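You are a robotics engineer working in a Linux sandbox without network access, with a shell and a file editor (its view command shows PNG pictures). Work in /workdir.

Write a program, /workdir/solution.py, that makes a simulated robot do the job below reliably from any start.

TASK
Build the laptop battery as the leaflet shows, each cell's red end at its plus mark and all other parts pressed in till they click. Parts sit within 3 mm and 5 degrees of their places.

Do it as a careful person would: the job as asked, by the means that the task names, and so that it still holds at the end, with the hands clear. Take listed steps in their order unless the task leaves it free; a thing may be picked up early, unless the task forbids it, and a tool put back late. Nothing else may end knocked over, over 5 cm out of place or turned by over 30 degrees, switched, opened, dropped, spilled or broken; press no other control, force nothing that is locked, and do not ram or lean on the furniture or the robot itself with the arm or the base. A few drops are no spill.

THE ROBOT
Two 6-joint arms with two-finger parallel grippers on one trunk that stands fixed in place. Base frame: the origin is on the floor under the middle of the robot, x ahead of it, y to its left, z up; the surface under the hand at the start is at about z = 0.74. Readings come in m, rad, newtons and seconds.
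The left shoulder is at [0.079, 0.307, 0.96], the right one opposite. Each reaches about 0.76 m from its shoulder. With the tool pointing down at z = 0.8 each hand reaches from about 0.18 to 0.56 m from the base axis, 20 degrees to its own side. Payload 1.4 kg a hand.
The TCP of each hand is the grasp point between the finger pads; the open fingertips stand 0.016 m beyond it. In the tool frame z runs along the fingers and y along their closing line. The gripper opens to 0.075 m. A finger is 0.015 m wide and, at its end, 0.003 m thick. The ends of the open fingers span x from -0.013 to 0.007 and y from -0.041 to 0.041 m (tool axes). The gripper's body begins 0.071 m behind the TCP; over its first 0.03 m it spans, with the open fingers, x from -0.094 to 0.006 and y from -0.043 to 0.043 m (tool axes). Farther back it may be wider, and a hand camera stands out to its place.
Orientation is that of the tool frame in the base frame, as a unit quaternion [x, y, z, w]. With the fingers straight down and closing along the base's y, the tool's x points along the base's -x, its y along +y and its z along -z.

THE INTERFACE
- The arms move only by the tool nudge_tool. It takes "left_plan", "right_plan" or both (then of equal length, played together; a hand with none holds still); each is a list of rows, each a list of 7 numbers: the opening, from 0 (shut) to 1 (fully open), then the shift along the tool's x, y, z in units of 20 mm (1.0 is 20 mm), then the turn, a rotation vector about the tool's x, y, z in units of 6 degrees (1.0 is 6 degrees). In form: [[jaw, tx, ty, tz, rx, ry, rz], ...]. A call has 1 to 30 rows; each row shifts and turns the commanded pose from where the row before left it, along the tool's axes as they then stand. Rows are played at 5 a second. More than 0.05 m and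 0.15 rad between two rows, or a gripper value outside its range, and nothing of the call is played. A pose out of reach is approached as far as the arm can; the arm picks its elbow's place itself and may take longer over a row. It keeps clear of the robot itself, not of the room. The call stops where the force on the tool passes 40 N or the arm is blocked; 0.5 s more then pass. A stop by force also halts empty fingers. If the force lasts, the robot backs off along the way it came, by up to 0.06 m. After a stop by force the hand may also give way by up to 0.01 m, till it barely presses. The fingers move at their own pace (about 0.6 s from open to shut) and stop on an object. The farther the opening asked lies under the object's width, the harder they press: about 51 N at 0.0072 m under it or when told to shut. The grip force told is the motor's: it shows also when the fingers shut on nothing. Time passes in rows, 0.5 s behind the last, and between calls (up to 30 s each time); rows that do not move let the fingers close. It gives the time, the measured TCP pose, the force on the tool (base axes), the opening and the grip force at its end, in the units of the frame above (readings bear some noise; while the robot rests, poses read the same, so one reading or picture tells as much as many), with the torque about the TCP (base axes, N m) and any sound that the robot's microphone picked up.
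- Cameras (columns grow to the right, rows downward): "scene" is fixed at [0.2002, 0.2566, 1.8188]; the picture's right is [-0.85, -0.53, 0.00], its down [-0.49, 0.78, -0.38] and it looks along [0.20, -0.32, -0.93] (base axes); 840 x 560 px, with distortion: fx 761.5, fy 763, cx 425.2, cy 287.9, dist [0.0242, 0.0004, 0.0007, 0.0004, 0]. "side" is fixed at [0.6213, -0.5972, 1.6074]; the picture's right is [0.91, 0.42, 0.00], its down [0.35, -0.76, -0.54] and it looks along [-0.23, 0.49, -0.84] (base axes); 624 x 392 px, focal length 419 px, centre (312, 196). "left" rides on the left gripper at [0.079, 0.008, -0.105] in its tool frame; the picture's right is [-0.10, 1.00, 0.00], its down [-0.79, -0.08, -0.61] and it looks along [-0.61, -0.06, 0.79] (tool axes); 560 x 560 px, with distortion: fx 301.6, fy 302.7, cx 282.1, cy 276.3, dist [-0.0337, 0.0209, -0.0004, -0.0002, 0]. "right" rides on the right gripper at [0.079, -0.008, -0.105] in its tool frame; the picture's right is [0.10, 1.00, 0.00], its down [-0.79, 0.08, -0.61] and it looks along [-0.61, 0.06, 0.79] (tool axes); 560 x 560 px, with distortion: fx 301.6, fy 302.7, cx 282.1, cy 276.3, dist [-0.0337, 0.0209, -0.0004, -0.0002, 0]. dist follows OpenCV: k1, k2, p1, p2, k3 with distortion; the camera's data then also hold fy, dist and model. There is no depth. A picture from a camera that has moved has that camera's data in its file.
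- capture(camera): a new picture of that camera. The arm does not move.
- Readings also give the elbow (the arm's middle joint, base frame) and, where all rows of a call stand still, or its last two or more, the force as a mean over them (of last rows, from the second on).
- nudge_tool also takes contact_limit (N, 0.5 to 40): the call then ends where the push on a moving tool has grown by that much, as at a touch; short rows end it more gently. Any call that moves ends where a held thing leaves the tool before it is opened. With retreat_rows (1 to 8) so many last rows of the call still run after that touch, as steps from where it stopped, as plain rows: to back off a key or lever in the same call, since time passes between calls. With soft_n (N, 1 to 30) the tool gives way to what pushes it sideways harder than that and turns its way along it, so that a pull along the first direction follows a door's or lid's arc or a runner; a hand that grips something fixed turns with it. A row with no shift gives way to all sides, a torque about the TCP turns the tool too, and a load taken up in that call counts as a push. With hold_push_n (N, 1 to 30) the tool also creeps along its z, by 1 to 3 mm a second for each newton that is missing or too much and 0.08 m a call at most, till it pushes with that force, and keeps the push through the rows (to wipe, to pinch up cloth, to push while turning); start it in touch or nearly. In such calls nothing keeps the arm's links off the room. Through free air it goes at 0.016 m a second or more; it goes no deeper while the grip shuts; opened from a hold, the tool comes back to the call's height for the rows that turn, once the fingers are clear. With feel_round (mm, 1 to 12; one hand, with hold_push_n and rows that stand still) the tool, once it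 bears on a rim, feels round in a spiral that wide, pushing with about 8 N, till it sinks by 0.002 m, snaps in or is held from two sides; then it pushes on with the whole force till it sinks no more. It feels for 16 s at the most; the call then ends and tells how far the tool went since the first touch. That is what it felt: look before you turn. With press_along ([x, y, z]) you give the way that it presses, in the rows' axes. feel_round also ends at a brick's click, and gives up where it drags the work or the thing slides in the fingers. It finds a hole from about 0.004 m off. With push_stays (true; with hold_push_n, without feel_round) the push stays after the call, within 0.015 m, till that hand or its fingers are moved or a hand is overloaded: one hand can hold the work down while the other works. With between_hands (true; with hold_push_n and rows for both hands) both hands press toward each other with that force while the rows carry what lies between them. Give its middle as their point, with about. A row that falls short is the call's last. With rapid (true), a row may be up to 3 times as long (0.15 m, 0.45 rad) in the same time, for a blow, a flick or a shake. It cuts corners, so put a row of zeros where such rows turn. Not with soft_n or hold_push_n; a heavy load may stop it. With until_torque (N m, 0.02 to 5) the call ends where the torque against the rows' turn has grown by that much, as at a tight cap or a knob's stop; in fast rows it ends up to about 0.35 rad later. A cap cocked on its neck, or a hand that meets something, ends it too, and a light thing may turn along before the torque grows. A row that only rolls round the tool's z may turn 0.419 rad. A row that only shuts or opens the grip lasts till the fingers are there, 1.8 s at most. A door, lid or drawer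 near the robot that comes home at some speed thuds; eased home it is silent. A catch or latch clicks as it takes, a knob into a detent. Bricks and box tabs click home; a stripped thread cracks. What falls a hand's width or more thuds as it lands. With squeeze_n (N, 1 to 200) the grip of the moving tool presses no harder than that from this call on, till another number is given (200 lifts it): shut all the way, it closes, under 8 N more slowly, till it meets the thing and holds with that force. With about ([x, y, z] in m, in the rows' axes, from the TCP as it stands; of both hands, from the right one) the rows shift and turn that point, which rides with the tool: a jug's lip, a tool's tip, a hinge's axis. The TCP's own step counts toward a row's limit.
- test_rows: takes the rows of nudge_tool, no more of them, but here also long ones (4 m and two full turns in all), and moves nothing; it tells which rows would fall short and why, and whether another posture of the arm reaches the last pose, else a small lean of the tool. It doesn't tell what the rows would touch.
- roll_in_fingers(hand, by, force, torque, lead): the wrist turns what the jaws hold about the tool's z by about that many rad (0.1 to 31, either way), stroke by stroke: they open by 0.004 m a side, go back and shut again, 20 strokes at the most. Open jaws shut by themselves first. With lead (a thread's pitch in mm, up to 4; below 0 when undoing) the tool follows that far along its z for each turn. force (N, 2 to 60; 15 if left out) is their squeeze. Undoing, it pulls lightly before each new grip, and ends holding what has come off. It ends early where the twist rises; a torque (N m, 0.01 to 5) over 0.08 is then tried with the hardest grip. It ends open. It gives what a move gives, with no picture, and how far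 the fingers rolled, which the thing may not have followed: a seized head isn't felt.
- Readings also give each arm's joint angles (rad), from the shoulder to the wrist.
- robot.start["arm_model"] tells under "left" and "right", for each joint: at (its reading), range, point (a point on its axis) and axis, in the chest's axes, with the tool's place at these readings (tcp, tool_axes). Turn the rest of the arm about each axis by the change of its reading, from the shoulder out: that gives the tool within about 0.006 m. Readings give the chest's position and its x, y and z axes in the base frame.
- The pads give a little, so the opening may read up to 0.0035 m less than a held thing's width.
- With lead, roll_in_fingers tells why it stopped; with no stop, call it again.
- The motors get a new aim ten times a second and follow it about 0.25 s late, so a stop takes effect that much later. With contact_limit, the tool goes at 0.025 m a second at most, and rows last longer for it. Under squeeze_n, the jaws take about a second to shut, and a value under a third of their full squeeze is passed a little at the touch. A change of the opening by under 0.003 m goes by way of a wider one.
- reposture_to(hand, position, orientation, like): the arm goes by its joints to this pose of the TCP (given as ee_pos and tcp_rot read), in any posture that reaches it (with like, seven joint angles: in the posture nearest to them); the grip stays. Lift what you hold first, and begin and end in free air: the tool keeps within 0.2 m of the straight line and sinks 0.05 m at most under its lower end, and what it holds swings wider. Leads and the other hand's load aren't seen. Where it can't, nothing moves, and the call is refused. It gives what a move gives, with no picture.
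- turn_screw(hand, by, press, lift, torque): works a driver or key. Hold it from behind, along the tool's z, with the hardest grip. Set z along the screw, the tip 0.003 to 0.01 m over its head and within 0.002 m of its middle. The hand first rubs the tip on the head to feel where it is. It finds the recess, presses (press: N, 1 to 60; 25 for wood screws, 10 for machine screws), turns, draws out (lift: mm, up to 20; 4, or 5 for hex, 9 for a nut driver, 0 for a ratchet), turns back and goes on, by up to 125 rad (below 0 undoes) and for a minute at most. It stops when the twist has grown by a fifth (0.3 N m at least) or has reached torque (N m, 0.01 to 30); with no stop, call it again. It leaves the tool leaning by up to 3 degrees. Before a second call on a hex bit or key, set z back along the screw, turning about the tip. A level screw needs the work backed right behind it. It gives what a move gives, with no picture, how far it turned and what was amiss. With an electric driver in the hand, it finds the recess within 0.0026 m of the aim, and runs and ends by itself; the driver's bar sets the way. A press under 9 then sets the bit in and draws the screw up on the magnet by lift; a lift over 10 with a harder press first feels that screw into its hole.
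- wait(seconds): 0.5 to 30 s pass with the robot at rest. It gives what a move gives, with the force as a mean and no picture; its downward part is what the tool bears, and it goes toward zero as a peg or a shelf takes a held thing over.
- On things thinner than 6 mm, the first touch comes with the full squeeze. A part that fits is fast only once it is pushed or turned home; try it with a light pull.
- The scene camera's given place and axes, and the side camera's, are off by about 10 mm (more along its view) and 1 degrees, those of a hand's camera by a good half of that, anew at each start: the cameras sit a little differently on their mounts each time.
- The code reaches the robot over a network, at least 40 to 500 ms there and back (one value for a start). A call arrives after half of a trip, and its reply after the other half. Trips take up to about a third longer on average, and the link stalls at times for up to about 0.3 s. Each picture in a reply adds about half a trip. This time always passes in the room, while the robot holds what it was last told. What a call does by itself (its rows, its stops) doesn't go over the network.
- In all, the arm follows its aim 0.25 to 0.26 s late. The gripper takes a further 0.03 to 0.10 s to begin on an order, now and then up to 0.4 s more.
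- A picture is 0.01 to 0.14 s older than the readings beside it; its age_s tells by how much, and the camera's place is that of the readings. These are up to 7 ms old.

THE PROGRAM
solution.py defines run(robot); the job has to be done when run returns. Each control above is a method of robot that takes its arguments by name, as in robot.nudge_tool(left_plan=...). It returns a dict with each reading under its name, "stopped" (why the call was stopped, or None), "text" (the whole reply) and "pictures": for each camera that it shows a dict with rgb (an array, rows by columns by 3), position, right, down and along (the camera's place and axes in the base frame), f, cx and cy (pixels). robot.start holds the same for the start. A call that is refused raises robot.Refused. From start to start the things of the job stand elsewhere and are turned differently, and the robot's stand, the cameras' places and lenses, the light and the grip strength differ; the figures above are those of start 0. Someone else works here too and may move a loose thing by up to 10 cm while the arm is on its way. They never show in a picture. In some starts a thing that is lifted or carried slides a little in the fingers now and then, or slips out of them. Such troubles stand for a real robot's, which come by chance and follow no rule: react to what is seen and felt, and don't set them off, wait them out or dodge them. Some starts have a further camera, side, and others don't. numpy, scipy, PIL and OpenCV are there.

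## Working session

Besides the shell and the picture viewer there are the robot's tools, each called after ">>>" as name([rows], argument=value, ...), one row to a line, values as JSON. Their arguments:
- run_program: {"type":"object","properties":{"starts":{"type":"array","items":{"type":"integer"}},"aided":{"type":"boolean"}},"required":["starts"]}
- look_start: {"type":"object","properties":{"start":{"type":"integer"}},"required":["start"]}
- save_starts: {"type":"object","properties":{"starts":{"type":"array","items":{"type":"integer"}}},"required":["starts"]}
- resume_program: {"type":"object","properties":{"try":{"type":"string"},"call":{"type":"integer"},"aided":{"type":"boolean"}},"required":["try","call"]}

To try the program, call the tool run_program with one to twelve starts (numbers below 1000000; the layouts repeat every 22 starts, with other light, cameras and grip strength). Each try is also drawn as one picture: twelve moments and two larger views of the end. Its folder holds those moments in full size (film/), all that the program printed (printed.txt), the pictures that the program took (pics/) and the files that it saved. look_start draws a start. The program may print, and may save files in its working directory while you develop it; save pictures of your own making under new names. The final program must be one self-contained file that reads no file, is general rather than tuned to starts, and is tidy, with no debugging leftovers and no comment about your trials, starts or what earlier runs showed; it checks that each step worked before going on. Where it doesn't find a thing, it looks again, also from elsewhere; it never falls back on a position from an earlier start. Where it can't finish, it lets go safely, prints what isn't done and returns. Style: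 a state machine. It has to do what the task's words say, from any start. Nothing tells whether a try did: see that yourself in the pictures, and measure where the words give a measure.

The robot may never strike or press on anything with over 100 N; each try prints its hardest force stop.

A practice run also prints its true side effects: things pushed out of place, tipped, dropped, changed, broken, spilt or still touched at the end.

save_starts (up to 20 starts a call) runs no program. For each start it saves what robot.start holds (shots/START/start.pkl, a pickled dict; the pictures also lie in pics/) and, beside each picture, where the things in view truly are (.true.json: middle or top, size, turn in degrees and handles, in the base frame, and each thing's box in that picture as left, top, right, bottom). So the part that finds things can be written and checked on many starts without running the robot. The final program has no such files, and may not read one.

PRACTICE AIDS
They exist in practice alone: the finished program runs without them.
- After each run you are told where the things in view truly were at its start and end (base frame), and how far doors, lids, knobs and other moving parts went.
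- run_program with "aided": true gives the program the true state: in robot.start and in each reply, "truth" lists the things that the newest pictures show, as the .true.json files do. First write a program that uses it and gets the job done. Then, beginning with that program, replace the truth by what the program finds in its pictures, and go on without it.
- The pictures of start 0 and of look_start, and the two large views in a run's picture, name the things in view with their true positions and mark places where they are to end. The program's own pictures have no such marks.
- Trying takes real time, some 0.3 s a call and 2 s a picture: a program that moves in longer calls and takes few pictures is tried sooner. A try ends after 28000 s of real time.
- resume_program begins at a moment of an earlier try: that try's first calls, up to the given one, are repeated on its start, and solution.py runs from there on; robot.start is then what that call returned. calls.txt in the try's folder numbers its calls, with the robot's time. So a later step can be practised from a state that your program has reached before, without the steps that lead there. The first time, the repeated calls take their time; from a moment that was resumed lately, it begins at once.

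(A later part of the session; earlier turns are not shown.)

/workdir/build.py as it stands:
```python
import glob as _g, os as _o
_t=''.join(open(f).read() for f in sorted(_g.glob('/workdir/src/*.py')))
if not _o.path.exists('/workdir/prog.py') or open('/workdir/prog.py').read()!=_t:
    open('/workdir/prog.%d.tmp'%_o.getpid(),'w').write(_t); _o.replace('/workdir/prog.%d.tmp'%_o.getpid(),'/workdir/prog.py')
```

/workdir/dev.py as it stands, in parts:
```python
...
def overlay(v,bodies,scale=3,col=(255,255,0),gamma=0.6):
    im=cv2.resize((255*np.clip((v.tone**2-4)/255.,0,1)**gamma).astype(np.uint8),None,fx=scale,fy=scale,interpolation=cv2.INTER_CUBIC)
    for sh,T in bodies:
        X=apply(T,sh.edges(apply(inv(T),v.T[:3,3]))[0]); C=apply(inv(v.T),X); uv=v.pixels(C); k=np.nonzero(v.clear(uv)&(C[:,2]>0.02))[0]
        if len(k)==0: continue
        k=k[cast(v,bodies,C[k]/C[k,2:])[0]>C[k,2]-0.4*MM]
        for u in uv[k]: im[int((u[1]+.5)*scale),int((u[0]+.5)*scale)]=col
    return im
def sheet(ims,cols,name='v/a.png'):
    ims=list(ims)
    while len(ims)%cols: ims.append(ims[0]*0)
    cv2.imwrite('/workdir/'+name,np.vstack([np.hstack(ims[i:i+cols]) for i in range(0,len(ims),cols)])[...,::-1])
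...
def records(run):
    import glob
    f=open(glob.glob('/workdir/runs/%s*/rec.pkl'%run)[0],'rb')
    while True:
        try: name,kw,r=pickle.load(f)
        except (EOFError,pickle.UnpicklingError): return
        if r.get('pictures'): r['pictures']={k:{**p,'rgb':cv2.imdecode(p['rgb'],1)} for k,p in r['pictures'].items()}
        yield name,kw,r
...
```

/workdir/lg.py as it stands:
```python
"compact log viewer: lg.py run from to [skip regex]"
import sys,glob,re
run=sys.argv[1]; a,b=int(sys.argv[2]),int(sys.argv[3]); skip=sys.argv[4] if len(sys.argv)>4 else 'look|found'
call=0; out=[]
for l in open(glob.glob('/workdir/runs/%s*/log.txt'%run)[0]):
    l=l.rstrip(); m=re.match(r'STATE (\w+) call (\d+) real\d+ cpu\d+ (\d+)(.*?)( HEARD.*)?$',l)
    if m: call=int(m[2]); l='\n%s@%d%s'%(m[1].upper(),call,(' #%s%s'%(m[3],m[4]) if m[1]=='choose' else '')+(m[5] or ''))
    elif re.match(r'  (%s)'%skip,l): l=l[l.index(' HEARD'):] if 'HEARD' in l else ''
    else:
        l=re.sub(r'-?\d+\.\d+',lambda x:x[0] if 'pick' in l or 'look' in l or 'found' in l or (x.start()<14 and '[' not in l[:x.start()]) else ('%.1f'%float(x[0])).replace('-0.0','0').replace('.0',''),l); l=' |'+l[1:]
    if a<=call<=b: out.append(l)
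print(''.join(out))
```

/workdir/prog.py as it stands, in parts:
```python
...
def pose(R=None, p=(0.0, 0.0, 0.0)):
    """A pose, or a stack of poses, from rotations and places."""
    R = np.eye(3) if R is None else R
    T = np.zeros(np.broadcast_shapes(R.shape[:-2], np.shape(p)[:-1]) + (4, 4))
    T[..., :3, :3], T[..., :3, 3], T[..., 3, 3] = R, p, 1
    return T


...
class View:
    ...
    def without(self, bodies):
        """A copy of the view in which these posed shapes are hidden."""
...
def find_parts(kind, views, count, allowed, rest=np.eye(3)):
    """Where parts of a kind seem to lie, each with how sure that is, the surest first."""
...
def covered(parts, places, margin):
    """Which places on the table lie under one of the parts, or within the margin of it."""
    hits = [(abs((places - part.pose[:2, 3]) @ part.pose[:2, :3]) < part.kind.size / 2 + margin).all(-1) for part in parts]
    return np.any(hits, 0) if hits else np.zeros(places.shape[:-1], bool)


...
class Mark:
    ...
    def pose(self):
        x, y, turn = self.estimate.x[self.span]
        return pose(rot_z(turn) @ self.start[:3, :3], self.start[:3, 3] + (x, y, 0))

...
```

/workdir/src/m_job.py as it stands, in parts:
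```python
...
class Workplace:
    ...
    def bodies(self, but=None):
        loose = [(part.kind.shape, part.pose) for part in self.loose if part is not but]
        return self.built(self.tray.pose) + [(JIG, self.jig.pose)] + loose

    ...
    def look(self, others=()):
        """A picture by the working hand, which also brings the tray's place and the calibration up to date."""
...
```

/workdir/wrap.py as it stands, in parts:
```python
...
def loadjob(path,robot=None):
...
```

```bash
cd /workdir; python ev.py 042_start6; python lg.py 042_start6 485 720 "look|hold|settled|lowered|share|tap |opened|lifted" | cut -c1-330 | head -60; cat t39.py; ls runs/042_start6*/ ; ls runs/042_start6*/pics | sed -n '1,400p' | tr '\n' ' ' | grep -o '[0-9]*_[a-z]*.png' | awk -F_ '$1>490 && $1<600' | tr '\n' ' '
```

```text
042_start6 | 1:plate@120 r6 | 2:plate@161 POP | 3:plate@201 stg45 h2.0/0.8 SET_D@214 h2.8/0.9 r5 ins r4 | 7:senso@382 r6 ins r4 ins r4 | 9:cell@476 Jolt('SABOTAGE') RECOV@495 SEARC@495 | 11:cell@597 Jolt('stopped in row 7 (left hand): the held thing left RECOV@614 SEARC@614 h0.2/0.3 | 12:cell@644 Jolt('SABOTAGE') RECOV@661 SEARC@661 | 13:cell@688 SEARC@688 EMPTY SEARC@710 SEARC@764 cost100 Jolt('the fingers do not get round the part') RECOV@787 cost127 SET_D@804 h-0.8/0.3 SEARC@816 Jolt('stopped in row 30 (left hand): the held thing lef RECOV@836 SEARC@836 | 14:lid@858 moved p p TAKE_@900 SET_D@913 h-2.0/0.5 h-2.0/0.8 ins p | 15:tab@973 r6 ins r12 ins r5 ins r5 ins SET_D@1053 ins r6 | 18:pad@1167 stg32 SET_D@1182

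LIFT@486
CARRY@489 | JOLT Jolt('SABOTAGE')
RECOVER@495
SEARCH@495 | found cell [0.013 0.446 0.138 1.000] | found cell
SEARCH_TRAY@499 | stray 0.222 [10.5 -60.1 9.7 1.8 -1.8 90.5]
SEARCH_TABLE@507 | found cell | found cell | found cell | found cell | found cell | found cell | found cell | found cell | found cell | found cell | found cell | found cell | found cell | found cell | found cell [0.029 0.439 0.043 1.000] [0.004 0.368 -0.404 1.000] [0.003 0.393 -0.409 1.000] | found cell | found cell [0.004 0.368
CHOOSE@547 #9 cell | pick left 3.88 direct [0.459 0.242 0.753] yaw -91 tilt 6 toolyaw -91 open 30.0 w 18.0 along -0
APPROACH@547 | locate 0.678 [-0.7 -0.2 -1.1 0 1.3 -0.7]
GRIP@549 | locate 0.659 [0.8 -0.2 -1.7 0 0.8 0.2] | gripped 0.0166 [0.1 0.8 0.5 0 0.1 0]
LIFT@555
CARRY@558
INSERT@562
RELEASE@568
CHECK@571 | inspect 0.572 [-0.9 0.4 -1.1 0 0.9 0]
TICK_OFF@572
CHOOSE@572 #10 cell | pick left 2.56e-07 direct [0.502 0.241 0.753] yaw -91 tilt 0 toolyaw -91 open 30.0 w 18.0 along 0
APPROACH@572 | locate 0.583 [-0.6 -1.5 -1.5 0 1.3 -0.4]
GRIP@574 | locate 0.579 [1.3 -0.1 -2 0 0.7 0] | gripped 0.0166 [0.1 1.4 -0.9 -0.1 -0.2 0.1]
LIFT@581
CARRY@584
INSERT@588
RELEASE@593
CHECK@596 | inspect 0.58 [-1.4 0.3 -1.3 0 1.1 0.6]
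TICK_OFF@597
CHOOSE@597 #11 cell | pick left 3.62e-07 direct [0.376 0.243 0.753] yaw -91 tilt 0 toolyaw -91 open 30.0 w 18.0 along 0
APPROACH@597 | locate 0.786 [-1.1 -0.6 -1.4 0 1.5 -0.2]
GRIP@599 | locate 0.609 [1.4 -0.4 -2.8 0 0.3 0] | gripped 0.0166 [0.3 0.1 -0.1 0.1 0 -0.3]
LIFT@608
CARRY@611 | JOLT Jolt('stopped in row 7 (left hand): the held thing left the tool; the commanded pose is now the measured one')
RECOVER@614
SEARCH@614 | found cell [0.581 0.385 0.177 1.000] [0.017 0.395 0.170 1.000] [0.017 0.406 0.202 1.000]
CHOOSE@618 #11 cell | pick left 2.21 direct [0.385 0.177 0.749] yaw -90 tilt 0 toolyaw -90 open 30.0 w 18.0 along 0
APPROACH@618 | locate 0.591 [7.1 -0.1 2.8 0 -0.9 -0.2]
GRIP@620 | locate 0.306 [0.4 -0.2 4.3 0 -1.7 -1] | gripped 0.017 [-1.2 1.1 -1.7 -0.3 -0.3 0.1]
LIFT@627
CARRY@630
INSERT@634
RELEASE@640
CHECK@643 | inspect 0.54 [-1.4 0.4 -1.4 0 1.5 0.2]
TICK_OFF@644
CHOOSE@644 #12 cell | pick left 0.731 direct [0.233 0.218 0.749] yaw -144 tilt 0 toolyaw 36 open 30.0 w 18.0 along -0
APPROACH@644 | locate 0.73 [-1 1 0.6 0 1.9 -0.1]
GRIP@646 | locate 0.577 [0.4 0 0.9 0 0 -0.3] | gripped 0.0166 [0.3 0.3 0.7 -0.1 0 0.1]
LIFT@652
CARRY@655 | JOLT Jolt('SABOTAGE')
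RECOVER@661
SEARCH@661 | found cell [0.646 0.283 0.198 1.000] [0.011 0.259 0.205 1.000] [0.011 0.294 0.219 1.000]
CHOOSE@665 #12 cell | pick left 0.511 direct [0.283 0.198 0.749] yaw -157 tilt 0 toolyaw 23 open 30.0 w 18.0 along -0
APPROACH@665 | locate 0.721 [-0.4 1.3 -1.9 0 -1.9 -0.1]
GRIP@667 | locate 0.642 [-0.5 0.1 -1 0 -2.2 -0.3] | gripped 0.0166 [0.5 -0.6 -0.3 0 0.1 0.2]
LIFT@673
CARRY@676
INSERT@680
RELEASE@684
CHECK@687 | inspect 0.435 [-2.7 -0.5 -1.5 0 0.2 0.1]
TICK_OFF@688
CHOOSE@688 #13 cell | pick
SEARCH@688
SEARCH_TRAY@688 | stray 0.271 [10 74.9 14.4 10.1 10.2 -88.9]
"t39.py run call0 pics...: offline table search from recorded pictures (calibration at the job pickle)"
exec(open('wrap.py').read())
run,n0=sys.argv[1],int(sys.argv[2]); pics=list(map(int,sys.argv[4:])); mode=sys.argv[3]
J=loadjob(sorted(glob.glob('runs/%s/j/%04d*'%(run,n0)))[0]); R={n:r for n,r in enumerate(records(run)) if n in pics}
class Rb:
    def capture(s,camera): return R[s.n][2]
rb=Rb(); views=[]
prog.say=lambda *w,**k: print(*w) if w[0]!='  look' else None
for n in pics:
    rb.n=n; J.arm=[a for a in J.arms if a.hand==R[n][1]['camera']][0]; J.arm.robot=rb; J.arm.opening=0.075; views.append(J.look())
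kind=J.seats[0].kind; t=time.time()
if J.pick.part in J.loose and mode=='tray': J.loose.remove(J.pick.part)
if mode=='table':
    vs=[v.without([(p.kind.shape,p.pose) for p in J.loose]) for v in views]; found=J.spot_parts(kind,vs,1,kind.rests); T=found[0].pose if found else None
else:
    sure,T=find_stray(kind,views,J.tray.pose,J.bodies()); print(sure,mmdeg(inv(J.tray.pose)@T))
print(time.time()-t)
sheet([overlay(v,J.bodies()+([(kind.shape,T)] if T is not None else []),2)[200:900,100:1020] for v in views[:2]],2)
calls.txt
film
film.png
j
log.txt
o
pics
printed.txt
rec.pkl
solution.py
survey.pkl
494_right.png 496_right.png 509_right.png 513_right.png 515_right.png 523_right.png 527_left.png 529_left.png 537_left.png 545_left.png 547_left.png 549_left.png 551_left.png 554_left.png 556_left.png 559_right.png 561_right.png 564_left.png 568_right.png 571_left.png 573_left.png 575_left.png 579_right.png 581_right.png 584_left.png 587_right.png 589_right.png 592_left.png 595_left.png 597_left.png 599_left.png 
```

```bash
cd /workdir; ls runs/042_start6*/pics | wc -l; ls runs/042_start6*/film; grep -n "look" runs/042_start6*/log.txt | grep -o "pic[0-9]*.*" | awk '{n=substr($1,4)+0; if(n>494&&n<548) print}' | cut -c1-200; cat pics.py | head -20
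```

```text
550
00_0s.png
01_54s.png
02_105s.png
03_196s.png
04_302s.png
05_464s.png
06_711s.png
07_889s.png
08_1094s.png
09_1363s.png
10_1675s.png
11_2037s.png
pic497 ([0.416, -0.02, 0.758], -90.0, 7)
pic499
pic501
pic503
pic505 ([0.416, -0.02, 0.758], -90.0, 7)
pic507
pic510
pic512
pic515
pic518
pic521
pic523
pic525 ([0.569, 0.03, 0.749], -70.0, 159)
pic528
pic530
pic533
pic536
pic538
pic541 ([0.384, 0.275, 0.753], -90.0, 0)
pic543 ([0.468, 0.275, 0.753], -90.0, 1) ([0.51, 0.275, 0.753], -90.0, 0)
pic545
pic547 ([0.51, 0.275, 0.753], -90.0, 0)
"pics.py run from to [scale]: contact sheet of captured pictures"
exec(open('dev.py').read())
ims=[]; sc=float(sys.argv[4]) if len(sys.argv)>4 else 0.59
for i,(n,kw,r) in enumerate(records(sys.argv[1])):
    if i>int(sys.argv[3]): break
    if n=='capture' and int(sys.argv[2])<=i:
        im=cv2.resize(r['pictures'][kw['camera']]['rgb'][:430],None,fx=sc,fy=sc,interpolation=cv2.INTER_AREA); cv2.putText(im,'%d %s'%(i,kw['camera']),(5,15),0,0.5,(255,255,0),2); ims.append(im)
print(len(ims)); sheet(ims[:16],1330//ims[0].shape[1])
```

View /workdir/runs/042_start6/film.png

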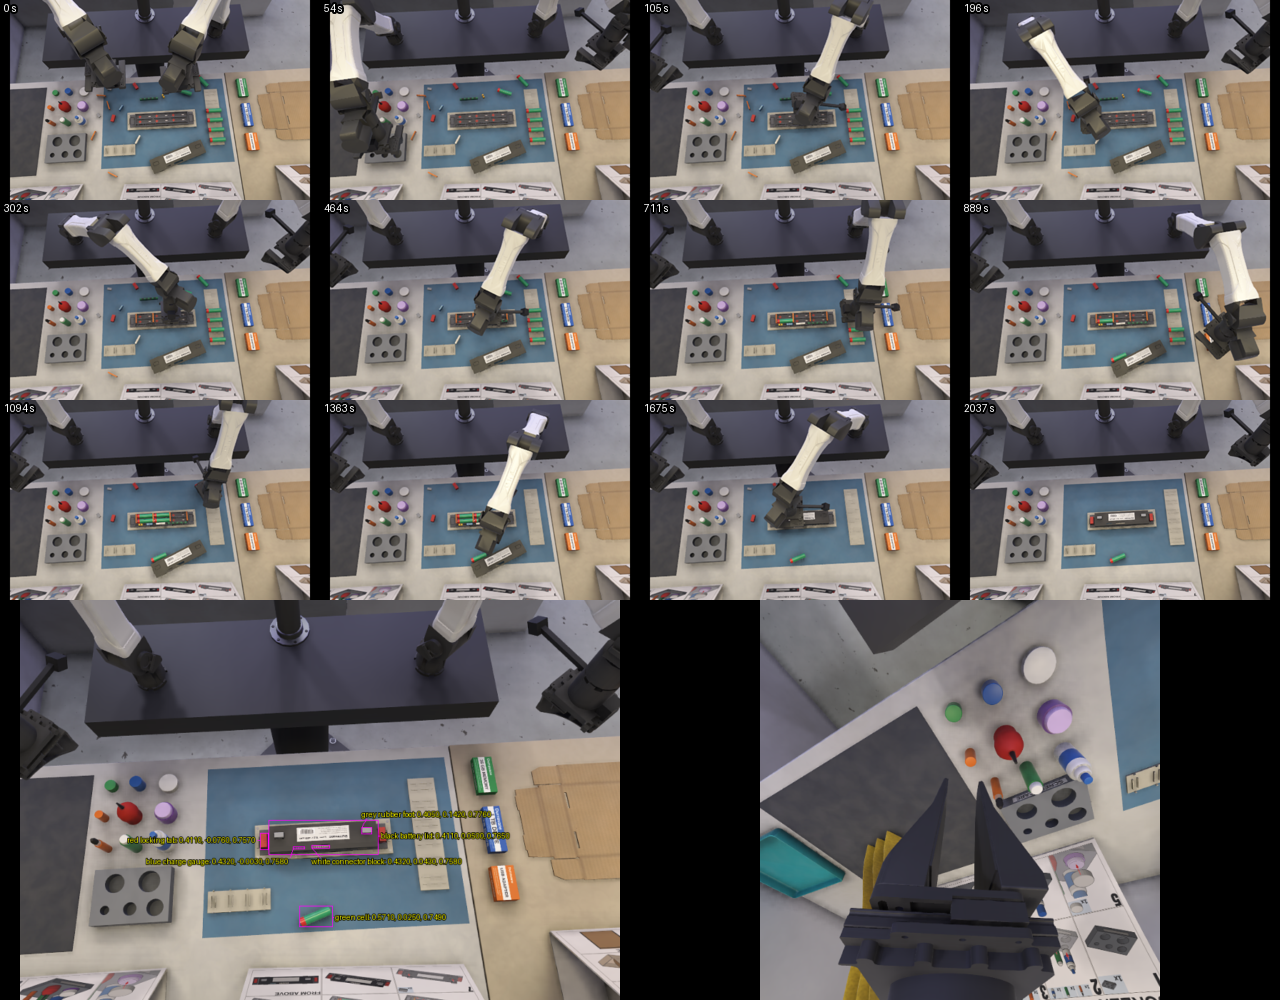

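```bash
cd /workdir; export OMP_NUM_THREADS=1; cat src/b_cam.py; ls runs/042_start6/j | awk -F_ '$1>490&&$1<550'; python t39.py 042_start6 499 table 521 523 525 528
```

```text
# ---------------------------------------------------------------- cameras

class View:
    """One picture, as tones (roots of the colours), with its lens and the camera's pose T (columns: right, down, along)."""

    def __init__(self, picture, balance=1.0):
        self.tone = np.sqrt(picture["rgb"] * balance + 4).astype(np.float32)
        self.height, self.width = self.tone.shape[:2]
        small = cv2.resize(np.uint8(np.minimum(self.tone * 14, 255)), None, fx=0.25, fy=0.25, interpolation=cv2.INTER_AREA)
        self.median = cv2.medianBlur(small, 19) / np.float32(14)
        self.hidden, self.plain = np.zeros((self.height, self.width), bool), None
        u, _, vt = np.linalg.svd(np.array([picture[k] for k in ("right", "down", "along")], float).T)
        self.told = pose(u @ vt, picture["position"])
        self.T = self.told.copy()
        self.focal = np.array([picture["f"], picture.get("fy", picture["f"])], float)
        self.centre = np.array([picture["cx"], picture["cy"]], float)
        self.dist = np.array(picture.get("dist", np.zeros(5)), float)

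    @property
    def ground(self):
        """The picture without the small things in it."""
        return cv2.resize(self.median, (self.width, self.height))

    def without(self, bodies):
        """A copy of the view in which these posed shapes are hidden."""
        view, hidden = copy.copy(self), np.uint8(self.hidden)
        for shape, T in bodies:
            outline = apply(T, shape.edges(apply(inv(T), self.T[:3, 3]))[0])
            if (apply(inv(self.T), outline)[:, 2] > 0.05).all():
                cv2.fillConvexPoly(hidden, cv2.convexHull(np.int32(self.project(outline))), 1)
        view.hidden, view.plain = hidden > 0, None
        return view

    def _distort(self, xy):
        k1, k2, p1, p2, k3 = self.dist
        x, y = xy[..., 0], xy[..., 1]
        r2 = np.minimum(x * x + y * y, 4.0)
        s = 1 + r2 * (k1 + r2 * (k2 + r2 * k3))
        return np.stack([x * s + 2 * p1 * x * y + p2 * (r2 + 2 * x * x),
                         y * s + 2 * p2 * x * y + p1 * (r2 + 2 * y * y)], -1)

    def pixels(self, C):
        """Pixels of points given in the camera's own frame."""
        return self._distort(C[..., :2] / np.maximum(C[..., 2:], 1e-3)) * self.focal + self.centre

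    def project(self, P):
        return self.pixels(apply(inv(self.T), P))

    def sights(self, uv):
        """Lines of sight (z = 1) of pixels, in the camera's own frame."""
        goal = (np.asarray(uv, float) - self.centre) / self.focal
        xy = goal.copy()
        for _ in range(6):
            xy += goal - self._distort(xy)
        return np.concatenate([xy, np.ones(xy.shape[:-1] + (1,))], -1)

    def on_plane(self, uv, z):
        rays = self.sights(uv) @ self.T[:3, :3].T
        return self.T[:3, 3] + rays * ((z - self.T[2, 3]) / np.minimum(rays[..., 2], -1e-3))[..., None]

    def inside(self, uv, margin=0):
        return ((uv >= margin) & (uv <= (self.width - 1 - margin, self.height - 1 - margin))).all(-1)

    def clear(self, uv):
        """Which pixels lie in the picture and show no part of the gripper."""
        ok = self.inside(uv, 5)
        ok[ok] = ~self.hidden[np.round(uv[ok, 1]).astype(int), np.round(uv[ok, 0]).astype(int)]
        return ok
0495_search.pkl
0499_search_tray.pkl
0547_choose.pkl
0549_grip.pkl
  found cell
  found cell
2.8242716789245605
```

```bash
cd /workdir; export OMP_NUM_THREADS=1; cat > t42.py <<'E'
exec(open('wrap.py').read())
run,n0='042_start6',499; pics=[521,523,525,528]
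J=loadjob(sorted(glob.glob('runs/%s/j/%04d*'%(run,n0)))[0]); R={n:r for n,r in enumerate(records(run)) if n in pics}
class Rb:
    def capture(s,camera): return R[s.n][2]
rb=Rb(); views=[]
prog.say=lambda *w,**k: None
for n in pics:
    rb.n=n; J.arm=[a for a in J.arms if a.hand==R[n][1]['camera']][0]; J.arm.robot=rb; J.arm.opening=0.075; views.append(J.look())
vs=[v.without([(p.kind.shape,p.pose) for p in J.loose]) for v in views]
print([ (p.kind.name,p.pose[:2,3].round(3)) for p in J.loose])
for s,T in find_parts(CELL,vs,1,lambda p: np.ones(p.shape[:-1],bool))[:5]: print(s,T[:3,3], J.table.at(J.table.heights,T[:3,3]), covered(J.loose,T[:2,3],5*MM))
ims=[]
for v in vs:
    im=overlay(v,J.bodies(),1); im[v.hidden]//=2; ims.append(im[:400])
sheet(ims,2)
E
python t42.py
```

```text
[('lid', array([0.552, 0.074])), ('cell', array([0.233, 0.218])), ('cell', array([0.376, 0.243])), ('cell', array([0.459, 0.242])), ('cell', array([0.502, 0.241])), ('locking tab', array([ 0.376, -0.186])), ('locking tab', array([ 0.234, -0.086])), ('grey pad', array([ 0.236, -0.203])), ('grey pad', array([ 0.357, -0.25 ]))]
0.39492131502200395 [ 0.3979 -0.0516  0.7496] 0.0 False
0.013932952683461102 [ 0.4127 -0.0472  0.7497] 0.0 False
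0.00873072101558434 [ 0.4098 -0.0715  0.749 ] 0.0 False
0.007455653082283717 [ 0.3777 -0.0662  0.7488] 0.0 False
```

View /workdir/v/a.png

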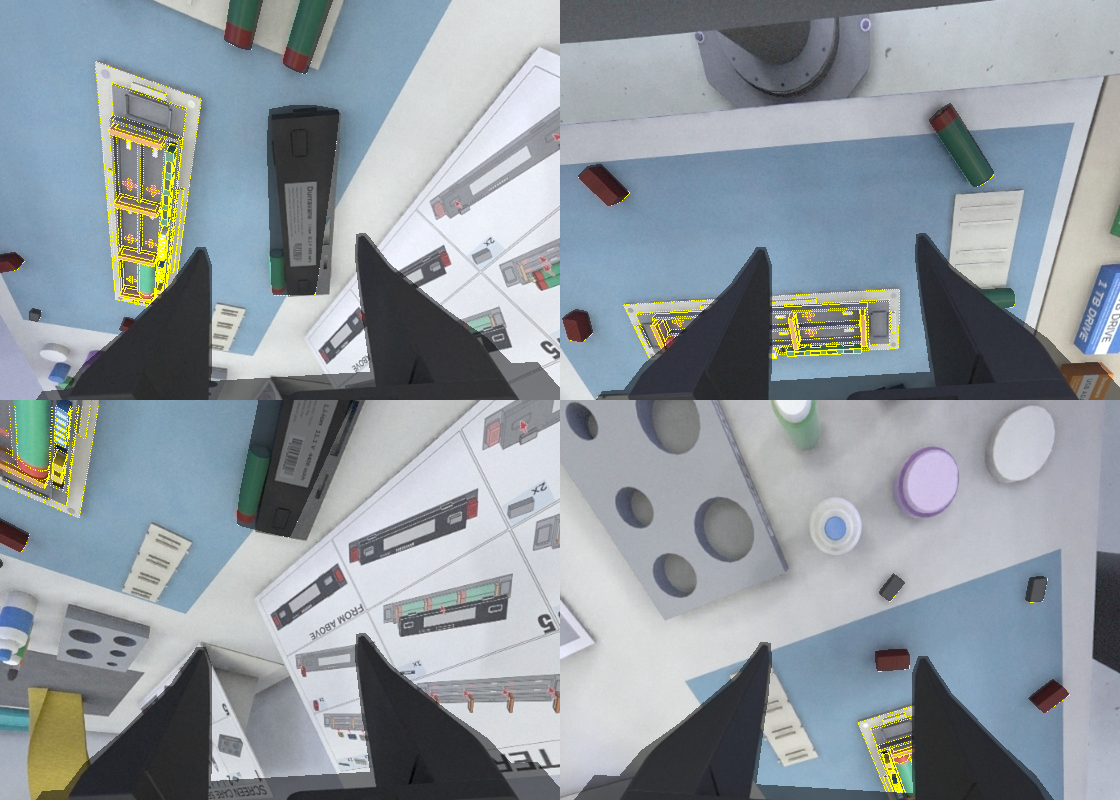

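```bash
cd /workdir; export OMP_NUM_THREADS=1; cat > t43.py <<'E'
exec(open('dev.py').read())
R=records('042_start6'); ims=[]
for i in range(545,612):
    n,kw,r=R[i]
    if n=='capture' and i in (551,557,558,576,583,584,601,610,611):
        im=r['pictures'][kw['camera']]['rgb'][130:400,130:430]; im=cv2.resize(im,None,fx=2,fy=2,interpolation=cv2.INTER_CUBIC); cv2.putText(im,'%d'%i,(5,15),0,0.5,(255,255,0),2); ims.append(im)
print([i for i in range(545,612) if R[i][0]=='capture'])
sheet(ims[:4],2)
E
python t43.py; grep -h "stray" runs/042*/log.txt | awk '$2>0.14' | cut -c1-70
```

```text
  stray 0.189 [10.3 -62.3 10.8 -6.9 7.3 87.1]
  stray 0.202 [9.9 -55.3 10.2 -2.8 2.9 88.6]
  stray 0.329 [9.4 77.7 12.5 -10.3 11.0 85.8]
  stray 0.246 [-12.5 -5.3 17.5 -5.3 -5.2 -90.7]
  stray 0.214 [-13.6 -7.3 21.6 -4.5 -4.4 -90.9]
  stray 0.231 [-13.4 -7.4 21.0 -5.3 -5.2 -91.1]
  stray 0.188 [10.8 -60.4 5.7 4.5 -4.5 89.1]
  stray 0.194 [9.5 -55.7 13.4 -5.5 6.0 85.7]
  stray 0.195 [9.1 -56.1 14.7 -6.6 7.1 86.2]
  stray 0.192 [-12.7 -67.6 16.1 0.9 0.9 -90.7]
  stray 0.2 [12.8 -60.7 7.8 1.5 -1.5 90.8]
  stray 0.269 [12.8 -60.7 7.9 1.2 -1.1 91.1]
  stray 0.314 [9.7 65.8 13.2 -2.4 -2.4 -91.1]
  stray 0.285 [12.0 77.3 9.4 -2.1 2.2 88.6]
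  stray 0.257 [-10.9 -68.0 14.6 4.0 4.1 -88.6]
  stray 0.209 [-13.1 -68.4 3.9 8.6 8.3 -91.7]
  stray 0.611 [-10.0 -70.8 7.2 -3.2 -3.2 -90.8]
  stray 0.517 [5.9 70.4 17.4 -14.6 -11.6 -102.3]
  stray 0.559 [7.0 -75.8 17.8 -18.3 -15.2 -99.3]
  stray 0.402 [20.7 -78.5 24.3 -4.7 -3.4 -107.7]
  astray 53 12.2 0.451
  stray 0.569 [7.4 69.5 16.1 -16.4 -13.7 -99.0]
  stray 0.476 [-14.7 -80.0 17.4 -19.0 -16.0 -98.7]
  stray 0.456 [-13.9 -83.2 18.1 -20.4 -17.3 -98.1]
  stray 0.492 [-18.3 -15.7 20.2 -17.8 -13.0 -106.6]
  stray 0.372 [-13.8 82.9 17.9 11.7 13.0 -83.6]
  stray 0.222 [10.5 -60.1 9.7 1.8 -1.8 90.5]
  stray 0.271 [10.0 74.9 14.4 10.1 10.2 -88.9]
  stray 0.197 [-11.0 -56.5 13.2 2.7 -2.6 90.5]
  stray 0.268 [10.7 -61.7 8.9 -2.1 2.2 89.4]
  stray 0.547 [-11.1 72.2 7.9 -0.9 -0.9 -90.1]
  stray 0.314 [-3.8 39.3 14.6 -3.3 0.8 -0.3]Traceback (most recent call last):
  File "/workdir/t43.py", line 4, in <module>
    n,kw,r=R[i]
           ~^^^
TypeError: 'generator' object is not subscriptable
```

View /workdir/v/a.png

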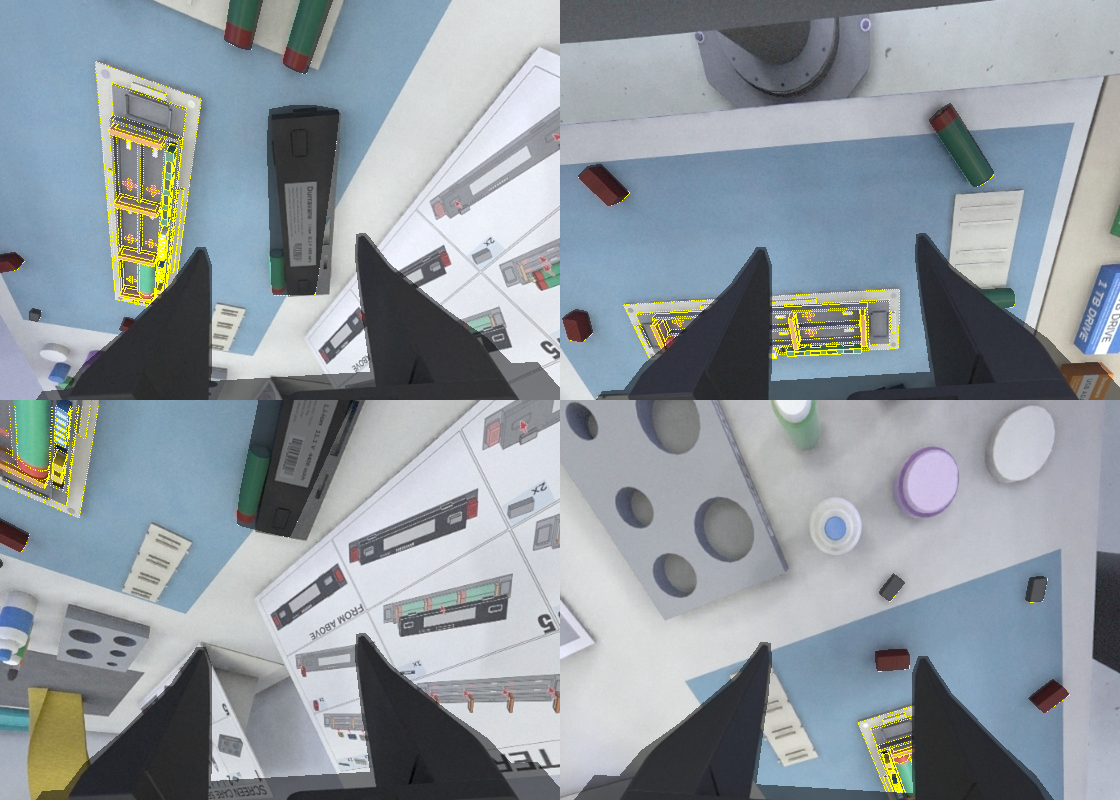

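```bash
cd /workdir; export OMP_NUM_THREADS=1; cat > t43.py <<'E'
exec(open('dev.py').read())
ims=[]
for i,(n,kw,r) in enumerate(records('042_start6')):
    if n=='capture' and i in (549,551,558,574,576,583,584,599,601,610,611):
        im=r['pictures'][kw['camera']]['rgb'][100:370,130:430]; im=cv2.resize(im,None,fx=2,fy=2,interpolation=cv2.INTER_CUBIC); cv2.putText(im,'%d'%i,(5,15),0,0.5,(255,255,0),2); ims.append(im)
    if i>612: break
print(len(ims)); sheet(ims[:4],2)
E
python t43.py; cat src/a_base.py | sed -n 100,200p
```

```text
9


def gap(A, B):
    """Distance and angle between two poses."""
    return np.linalg.norm(A[:3, 3] - B[:3, 3]), np.linalg.norm(rotvec(A[:3, :3].T @ B[:3, :3]))


def blend(A, B, s):
    turn = rotvec(A[:3, :3].T @ B[:3, :3])
    return pose(A[:3, :3] @ rot(s * turn), A[:3, 3] + s * (B[:3, 3] - A[:3, 3]))


class Kinematics:
    """Forward and inverse kinematics of one arm, from robot.start["arm_model"]."""

    JOINTS = [0, 1, 3, 4, 5, 6]

    def __init__(self, model, chest):
        pick = self.JOINTS
        self.at = np.array(model["at"])[pick]
        self.low, self.high = np.array(model["range"])[pick].T
        self.points = apply(chest, np.array(model["point"])[pick])
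        self.axes = unit(np.array(model["axis"])[pick] @ chest[:3, :3].T)
        u, _, vt = np.linalg.svd(np.array(model["tool_axes"]).T)
        self.tool = chest @ pose(u @ vt, model["tcp"])
        P, A = self.points, self.axes
        along = np.linalg.lstsq(np.c_[A[4], -A[5]], P[5] - P[4], rcond=None)[0]
        wrist = P[5] + along[1] * A[5]
        self.wrist_in_tool = apply(inv(self.tool), wrist)
        self.base = P[0]
        out = unit(np.cross(A[1], UP))
        self.azimuth = math.atan2(out[1], out[0])
        flat = [complex((p - P[0]) @ out, p[2]) for p in (P[1], P[2], P[3], wrist)]
        self.shoulder = flat[0]
        self.links = np.diff(flat)
        self.straight = self.at[2] - np.angle(self.links[0] / self.links[1])
        self.low[2] = self.straight + 0.19
        self.lean = math.asin(self.tool[:3, 2] @ A[1])
        self.heading = complex(self.tool[:3, 2] @ out, self.tool[2, 2])
        self.heading /= abs(self.heading)
        self.lean_sign = np.sign(np.cross(A[4], self.tool[:3, 2]) @ A[1])
        self.roll_sign = np.sign(A[5] @ self.tool[:3, 2])
        self.roll = math.atan2(A[1] @ self.tool[:3, 0], A[1] @ self.tool[:3, 1])

    def frames(self, q):
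        """The motion of each link away from the model's posture."""
        T, out = np.eye(4), []
        for p, a, d in zip(self.points, self.axes, q - self.at):
            R = rot(a * d)
            T = T @ pose(R, p - R @ p)
            out.append(T)
        return out

    def forward(self, q):
        return self.frames(q)[-1] @ self.tool

    def jacobian(self, q):
        frames = self.frames(q)
        tip = (frames[-1] @ self.tool)[:3, 3]
        axes = np.array([F[:3, :3] @ a for F, a in zip(frames, self.axes)])
        points = np.array([apply(F, p) for F, p in zip(frames, self.points)])
        return np.c_[np.cross(axes, tip - points), axes].T

    def room(self, q):
        """How far (rad) joint angles are from the nearest limit."""
        return np.minimum(q - self.low, self.high - q).min(-1)

    def solve(self, T):
        """Joint angles for a stack of poses; the elbow is straight for those that are too far."""
        R = T[..., :3, :3]
        w = R @ self.wrist_in_tool + T[..., :3, 3]
        d = w - self.base
        azimuth = np.arctan2(d[..., 1], d[..., 0])
        out = np.stack([np.cos(azimuth), np.sin(azimuth), 0 * azimuth], -1)
        side = np.stack([-np.sin(azimuth), np.cos(azimuth), 0 * azimuth], -1)
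        z = R[..., 2]
        heading = (z * out).sum(-1) + 1j * z[..., 2]
        turn = heading / np.maximum(abs(heading), 1e-9) / self.heading
        reach = np.hypot(d[..., 0], d[..., 1]) + 1j * w[..., 2] - turn * self.links[2] - self.shoulder
        a, b = abs(self.links[:2])
        cosine = (abs(reach) ** 2 - a * a - b * b) / (2 * a * b)
        bend = np.arccos(np.clip(cosine, -1, 1))
        upper = np.angle(reach) + np.arctan2(b * np.sin(bend), a + b * np.cos(bend))
        first = wrap(np.angle(self.links[0]) - upper)
        second = wrap(np.angle(self.links[1]) - upper + bend)
        lean = np.arcsin(np.clip((z * side).sum(-1), -1, 1))
        roll = np.arctan2((side * R[..., 0]).sum(-1), (side * R[..., 1]).sum(-1))
        q = self.at + np.stack([self.axes[0, 2] * (azimuth - self.azimuth), first, second - first,
                                wrap(-np.angle(turn) - second), self.lean_sign * (lean - self.lean),
                                self.roll_sign * (roll - self.roll)], -1)
        q[..., 5] = wrap(q[..., 5])
        return q

    def inverse(self, T):
        """Joint angles for one pose, polished on the full model."""
        q = self.solve(T)
        if self.room(q) > 0:
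            now = self.forward(q)
            miss = np.r_[T[:3, 3] - now[:3, 3], rotvec(T[:3, :3] @ now[:3, :3].T)]
            q = q + np.linalg.solve(self.jacobian(q), miss)
        return q
```

View /workdir/v/a.png

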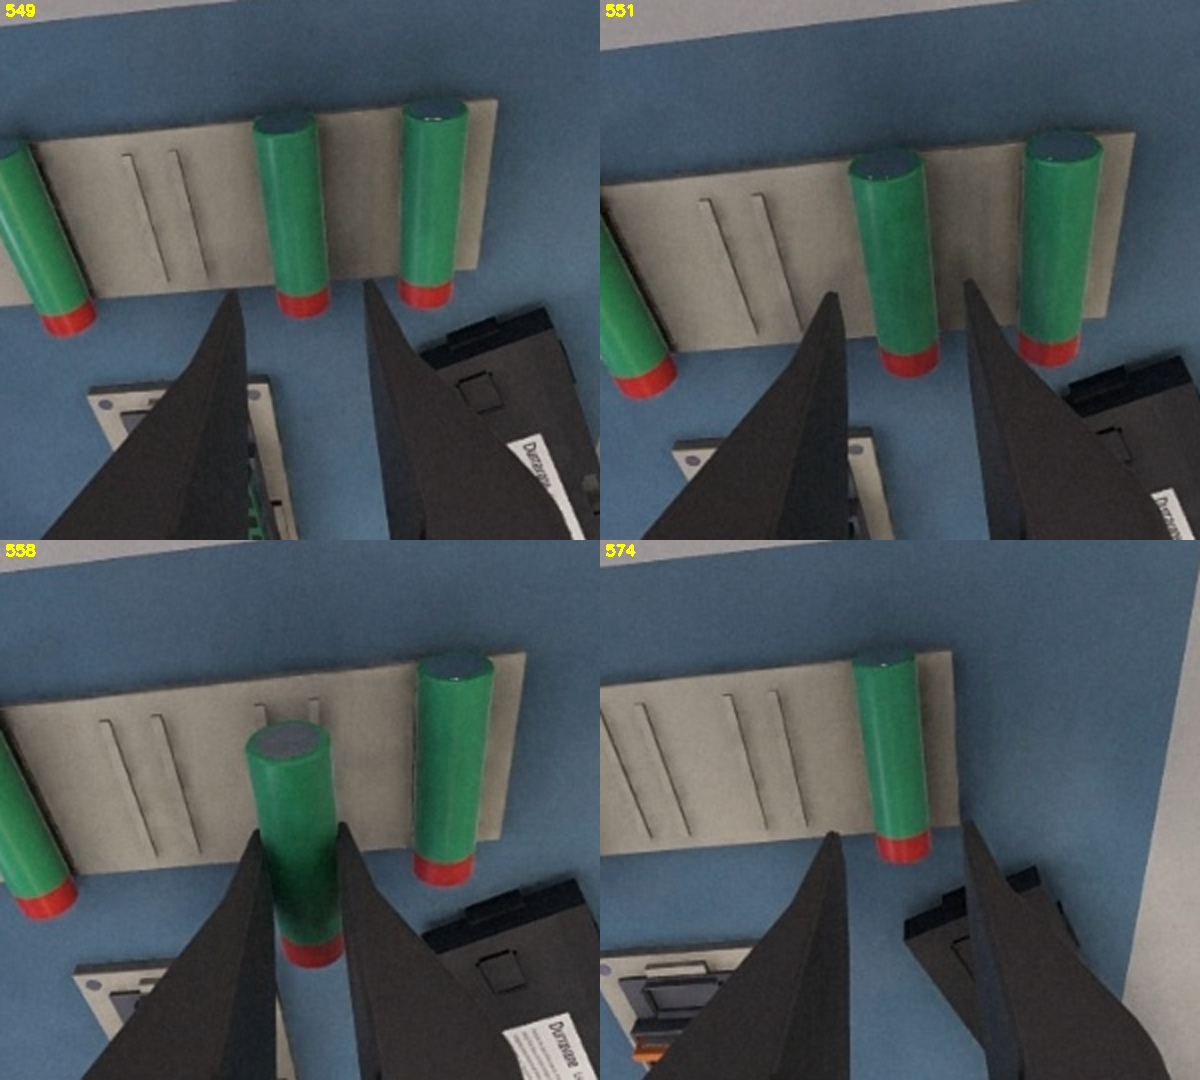

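```bash
cd /workdir; cat > t44.py <<'E'
import glob,re,numpy as np
D={'lift':[],'carry':[],'insert':[]}; tap=[]; ins=[]
for f in sorted(glob.glob('runs/04[02]*/log.txt')+glob.glob('runs/035*/log.txt')):
    st=None; first=True
    for l in open(f):
        m=re.match(r'STATE (\w+) call (\d+) real\d+ cpu\d+ (\d+) ?(\w*)',l)
        if m: st,call,kind=m[1],m[2],m[4]; continue
        if st and kind=='cell':
            if l.startswith('  hold'):
                x=float(l.split('[')[1].split()[0]); D.get('lift' if st=='grip' else st,[]).append(x)
            if l.startswith('  tap 7') and st=='check': tap.append(float(l.split('[')[1].split(']')[0].split()[2]))
            if l.startswith('  inspect'): ins.append(float(l.split()[1]))
for k,v in D.items(): v=np.sort(v); print(k,len(v),np.percentile(v,[5,25,50,75,95]).round(1),v[:14],v[-6:])
print(np.sort(tap)); print(np.percentile(ins,[5,10,25,50,75]),np.sort(ins)[:30])
E
python t44.py; grep -n "class Shape" -A62 src/c_track.py
```

```text
lift 161 [-1.7 -0.8  0.1  0.7  2.2] [-8.9 -2.5 -2.5 -1.9 -1.8 -1.8 -1.8 -1.7 -1.7 -1.7 -1.6 -1.5 -1.4 -1.3] [2.6 2.8 3.6 4.2 4.7 7.3]
carry 106 [-1.4 -0.3 -0.   0.1  0.3] [-2.    -1.9   -1.9   -1.8   -1.5   -1.4   -1.4   -1.3   -1.3   -1.2
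 -1.012 -0.908 -0.898 -0.815] [0.282 0.354 0.556 0.563 0.59  0.656]
insert 105 [-0.5 -0.1 -0.   0.   0.3] [-1.175 -0.99  -0.902 -0.685 -0.667 -0.541 -0.463 -0.457 -0.435 -0.385
 -0.307 -0.297 -0.277 -0.275] [0.321 0.33  0.355 0.36  0.463 0.476]
[-1.5   -1.4   -1.4   -0.547  8.   ]
[0.05394 0.1924  0.3945  0.516   0.564  ] [0.0112 0.0168 0.0173 0.0243 0.0266 0.0503 0.0535 0.0579 0.0606 0.07
 0.115  0.142  0.188  0.21   0.221  0.253  0.269  0.281  0.288  0.297
 0.304  0.307  0.315  0.327  0.347  0.354  0.356  0.359  0.367  0.376 ]
15:class Shape:
16-    """Boxes (colour, x0, x1, y0, y1, z0, z1), in mm; if round, the rods along x that fill them."""
17-
18-    def __init__(self, solids, round_=False, spacing=1.5):
19-        box = np.array([s[1:] for s in solids], float).reshape(-1, 3, 2) * MM
20-        self.low, self.high = box.min(2), box.max(2)
21-        self.colours = np.array([COLOURS[s[0]] for s in solids], float)
22-        self.round = round_
23-        self.least, self.most = self.low.min(0), self.high.max(0)
24-        self.size = self.most - self.least
25-        self.corners = np.array([[x, y, z] for x in (0, 1) for y in (0, 1) for z in (0, 1)]) * self.size + self.least
26-        rows = []
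27-        for i, size in enumerate(self.high - self.low):
28-            for axis in np.nonzero(size > 1.2 * MM)[0]:
29-                b, c = (axis + 1) % 3, (axis + 2) % 3
30-                n = max(1, round(size[axis] / MM / spacing))
31-                for u in (0, 1)[int(size[b] < 0.3 * MM):]:
32-                    for w in (0, 1)[int(size[c] < 0.3 * MM):]:
33-                        rows += [(i, axis, *np.roll([(k + 0.5) / n, u, w], axis)) for k in range(n)]
34-        rows = np.array(rows)
35-        self.solid, self.axis, self.share = rows[:, 0].astype(int), rows[:, 1].astype(int), rows[:, 2:]
36-        self.points = self.low[self.solid] + self.share * (self.high - self.low)[self.solid]
37-
38-    def edges(self, eye):
39-        """Points on the edges and outlines as seen from eye, and the edges' directions."""
40-        if not self.round:
41-            return self.points, np.eye(3)[self.axis]
42-        points, ways = [], []
43-        a = np.linspace(0, 2 * math.pi, 40, endpoint=False)
44-        for low, high in zip(self.low, self.high):
45-            r = high[1]
46-            for x in (low[0], high[0]):
47-                points.append(np.c_[x + 0 * a, r * np.cos(a), r * np.sin(a)])
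48-                ways.append(np.c_[0 * a, -np.sin(a), np.cos(a)])
49-            xs = np.arange(low[0] + MM, high[0] - 0.5 * MM, 2 * MM)
50-            for side in (-1, 1):
51-                b = math.atan2(eye[2], eye[1]) + side * math.acos(min(1.0, r / math.hypot(eye[1], eye[2])))
52-                points.append(np.c_[xs, 0 * xs + r * math.cos(b), 0 * xs + r * math.sin(b)])
53-                ways.append(np.tile([1.0, 0.0, 0.0], (len(xs), 1)))
54-        return np.vstack(points), np.vstack(ways)
55-
56-    def cast(self, eye, rays):
57-        """Distance (in ray lengths), solid and axis of the face that each ray meets first."""
58-        rays = np.where(abs(rays) < 1e-9, 1e-9, rays).astype(np.float32)
59-        low, high = (self.low - eye).astype(np.float32), (self.high - eye).astype(np.float32)
60-        enter, leave = [], []
61-        for k in range(1 if self.round else 3):
62-            a, b = low[:, k] / rays[:, k:k + 1], high[:, k] / rays[:, k:k + 1]
63-            enter.append(np.minimum(a, b))
64-            leave.append(np.maximum(a, b))
65-        if self.round:
66-            a = (rays[:, 1:].astype(float) ** 2).sum(1)[:, None]
67-            b = (rays[:, 1:] @ eye[1:])[:, None]
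68-            square = b * b - a * (eye[1:] @ eye[1:] - self.high[:, 1] ** 2)
69-            root = np.sqrt(np.maximum(square, 0))
70-            enter.append((-b - root) / a)
71-            leave.append(np.where(square > 0, (root - b) / a, -1))
72-        near, far = enter[0], leave[0]
73-        for a, b in zip(enter[1:], leave[1:]):
74-            near, far = np.maximum(near, a), np.minimum(far, b)
75-        near = np.where((far >= near) & (near > 0), near, np.inf)
76-        rows, solid = np.arange(len(rays)), near.argmin(1)
77-        return near[rows, solid], solid, np.argmax([e[rows, solid] for e in enter], 0)
```

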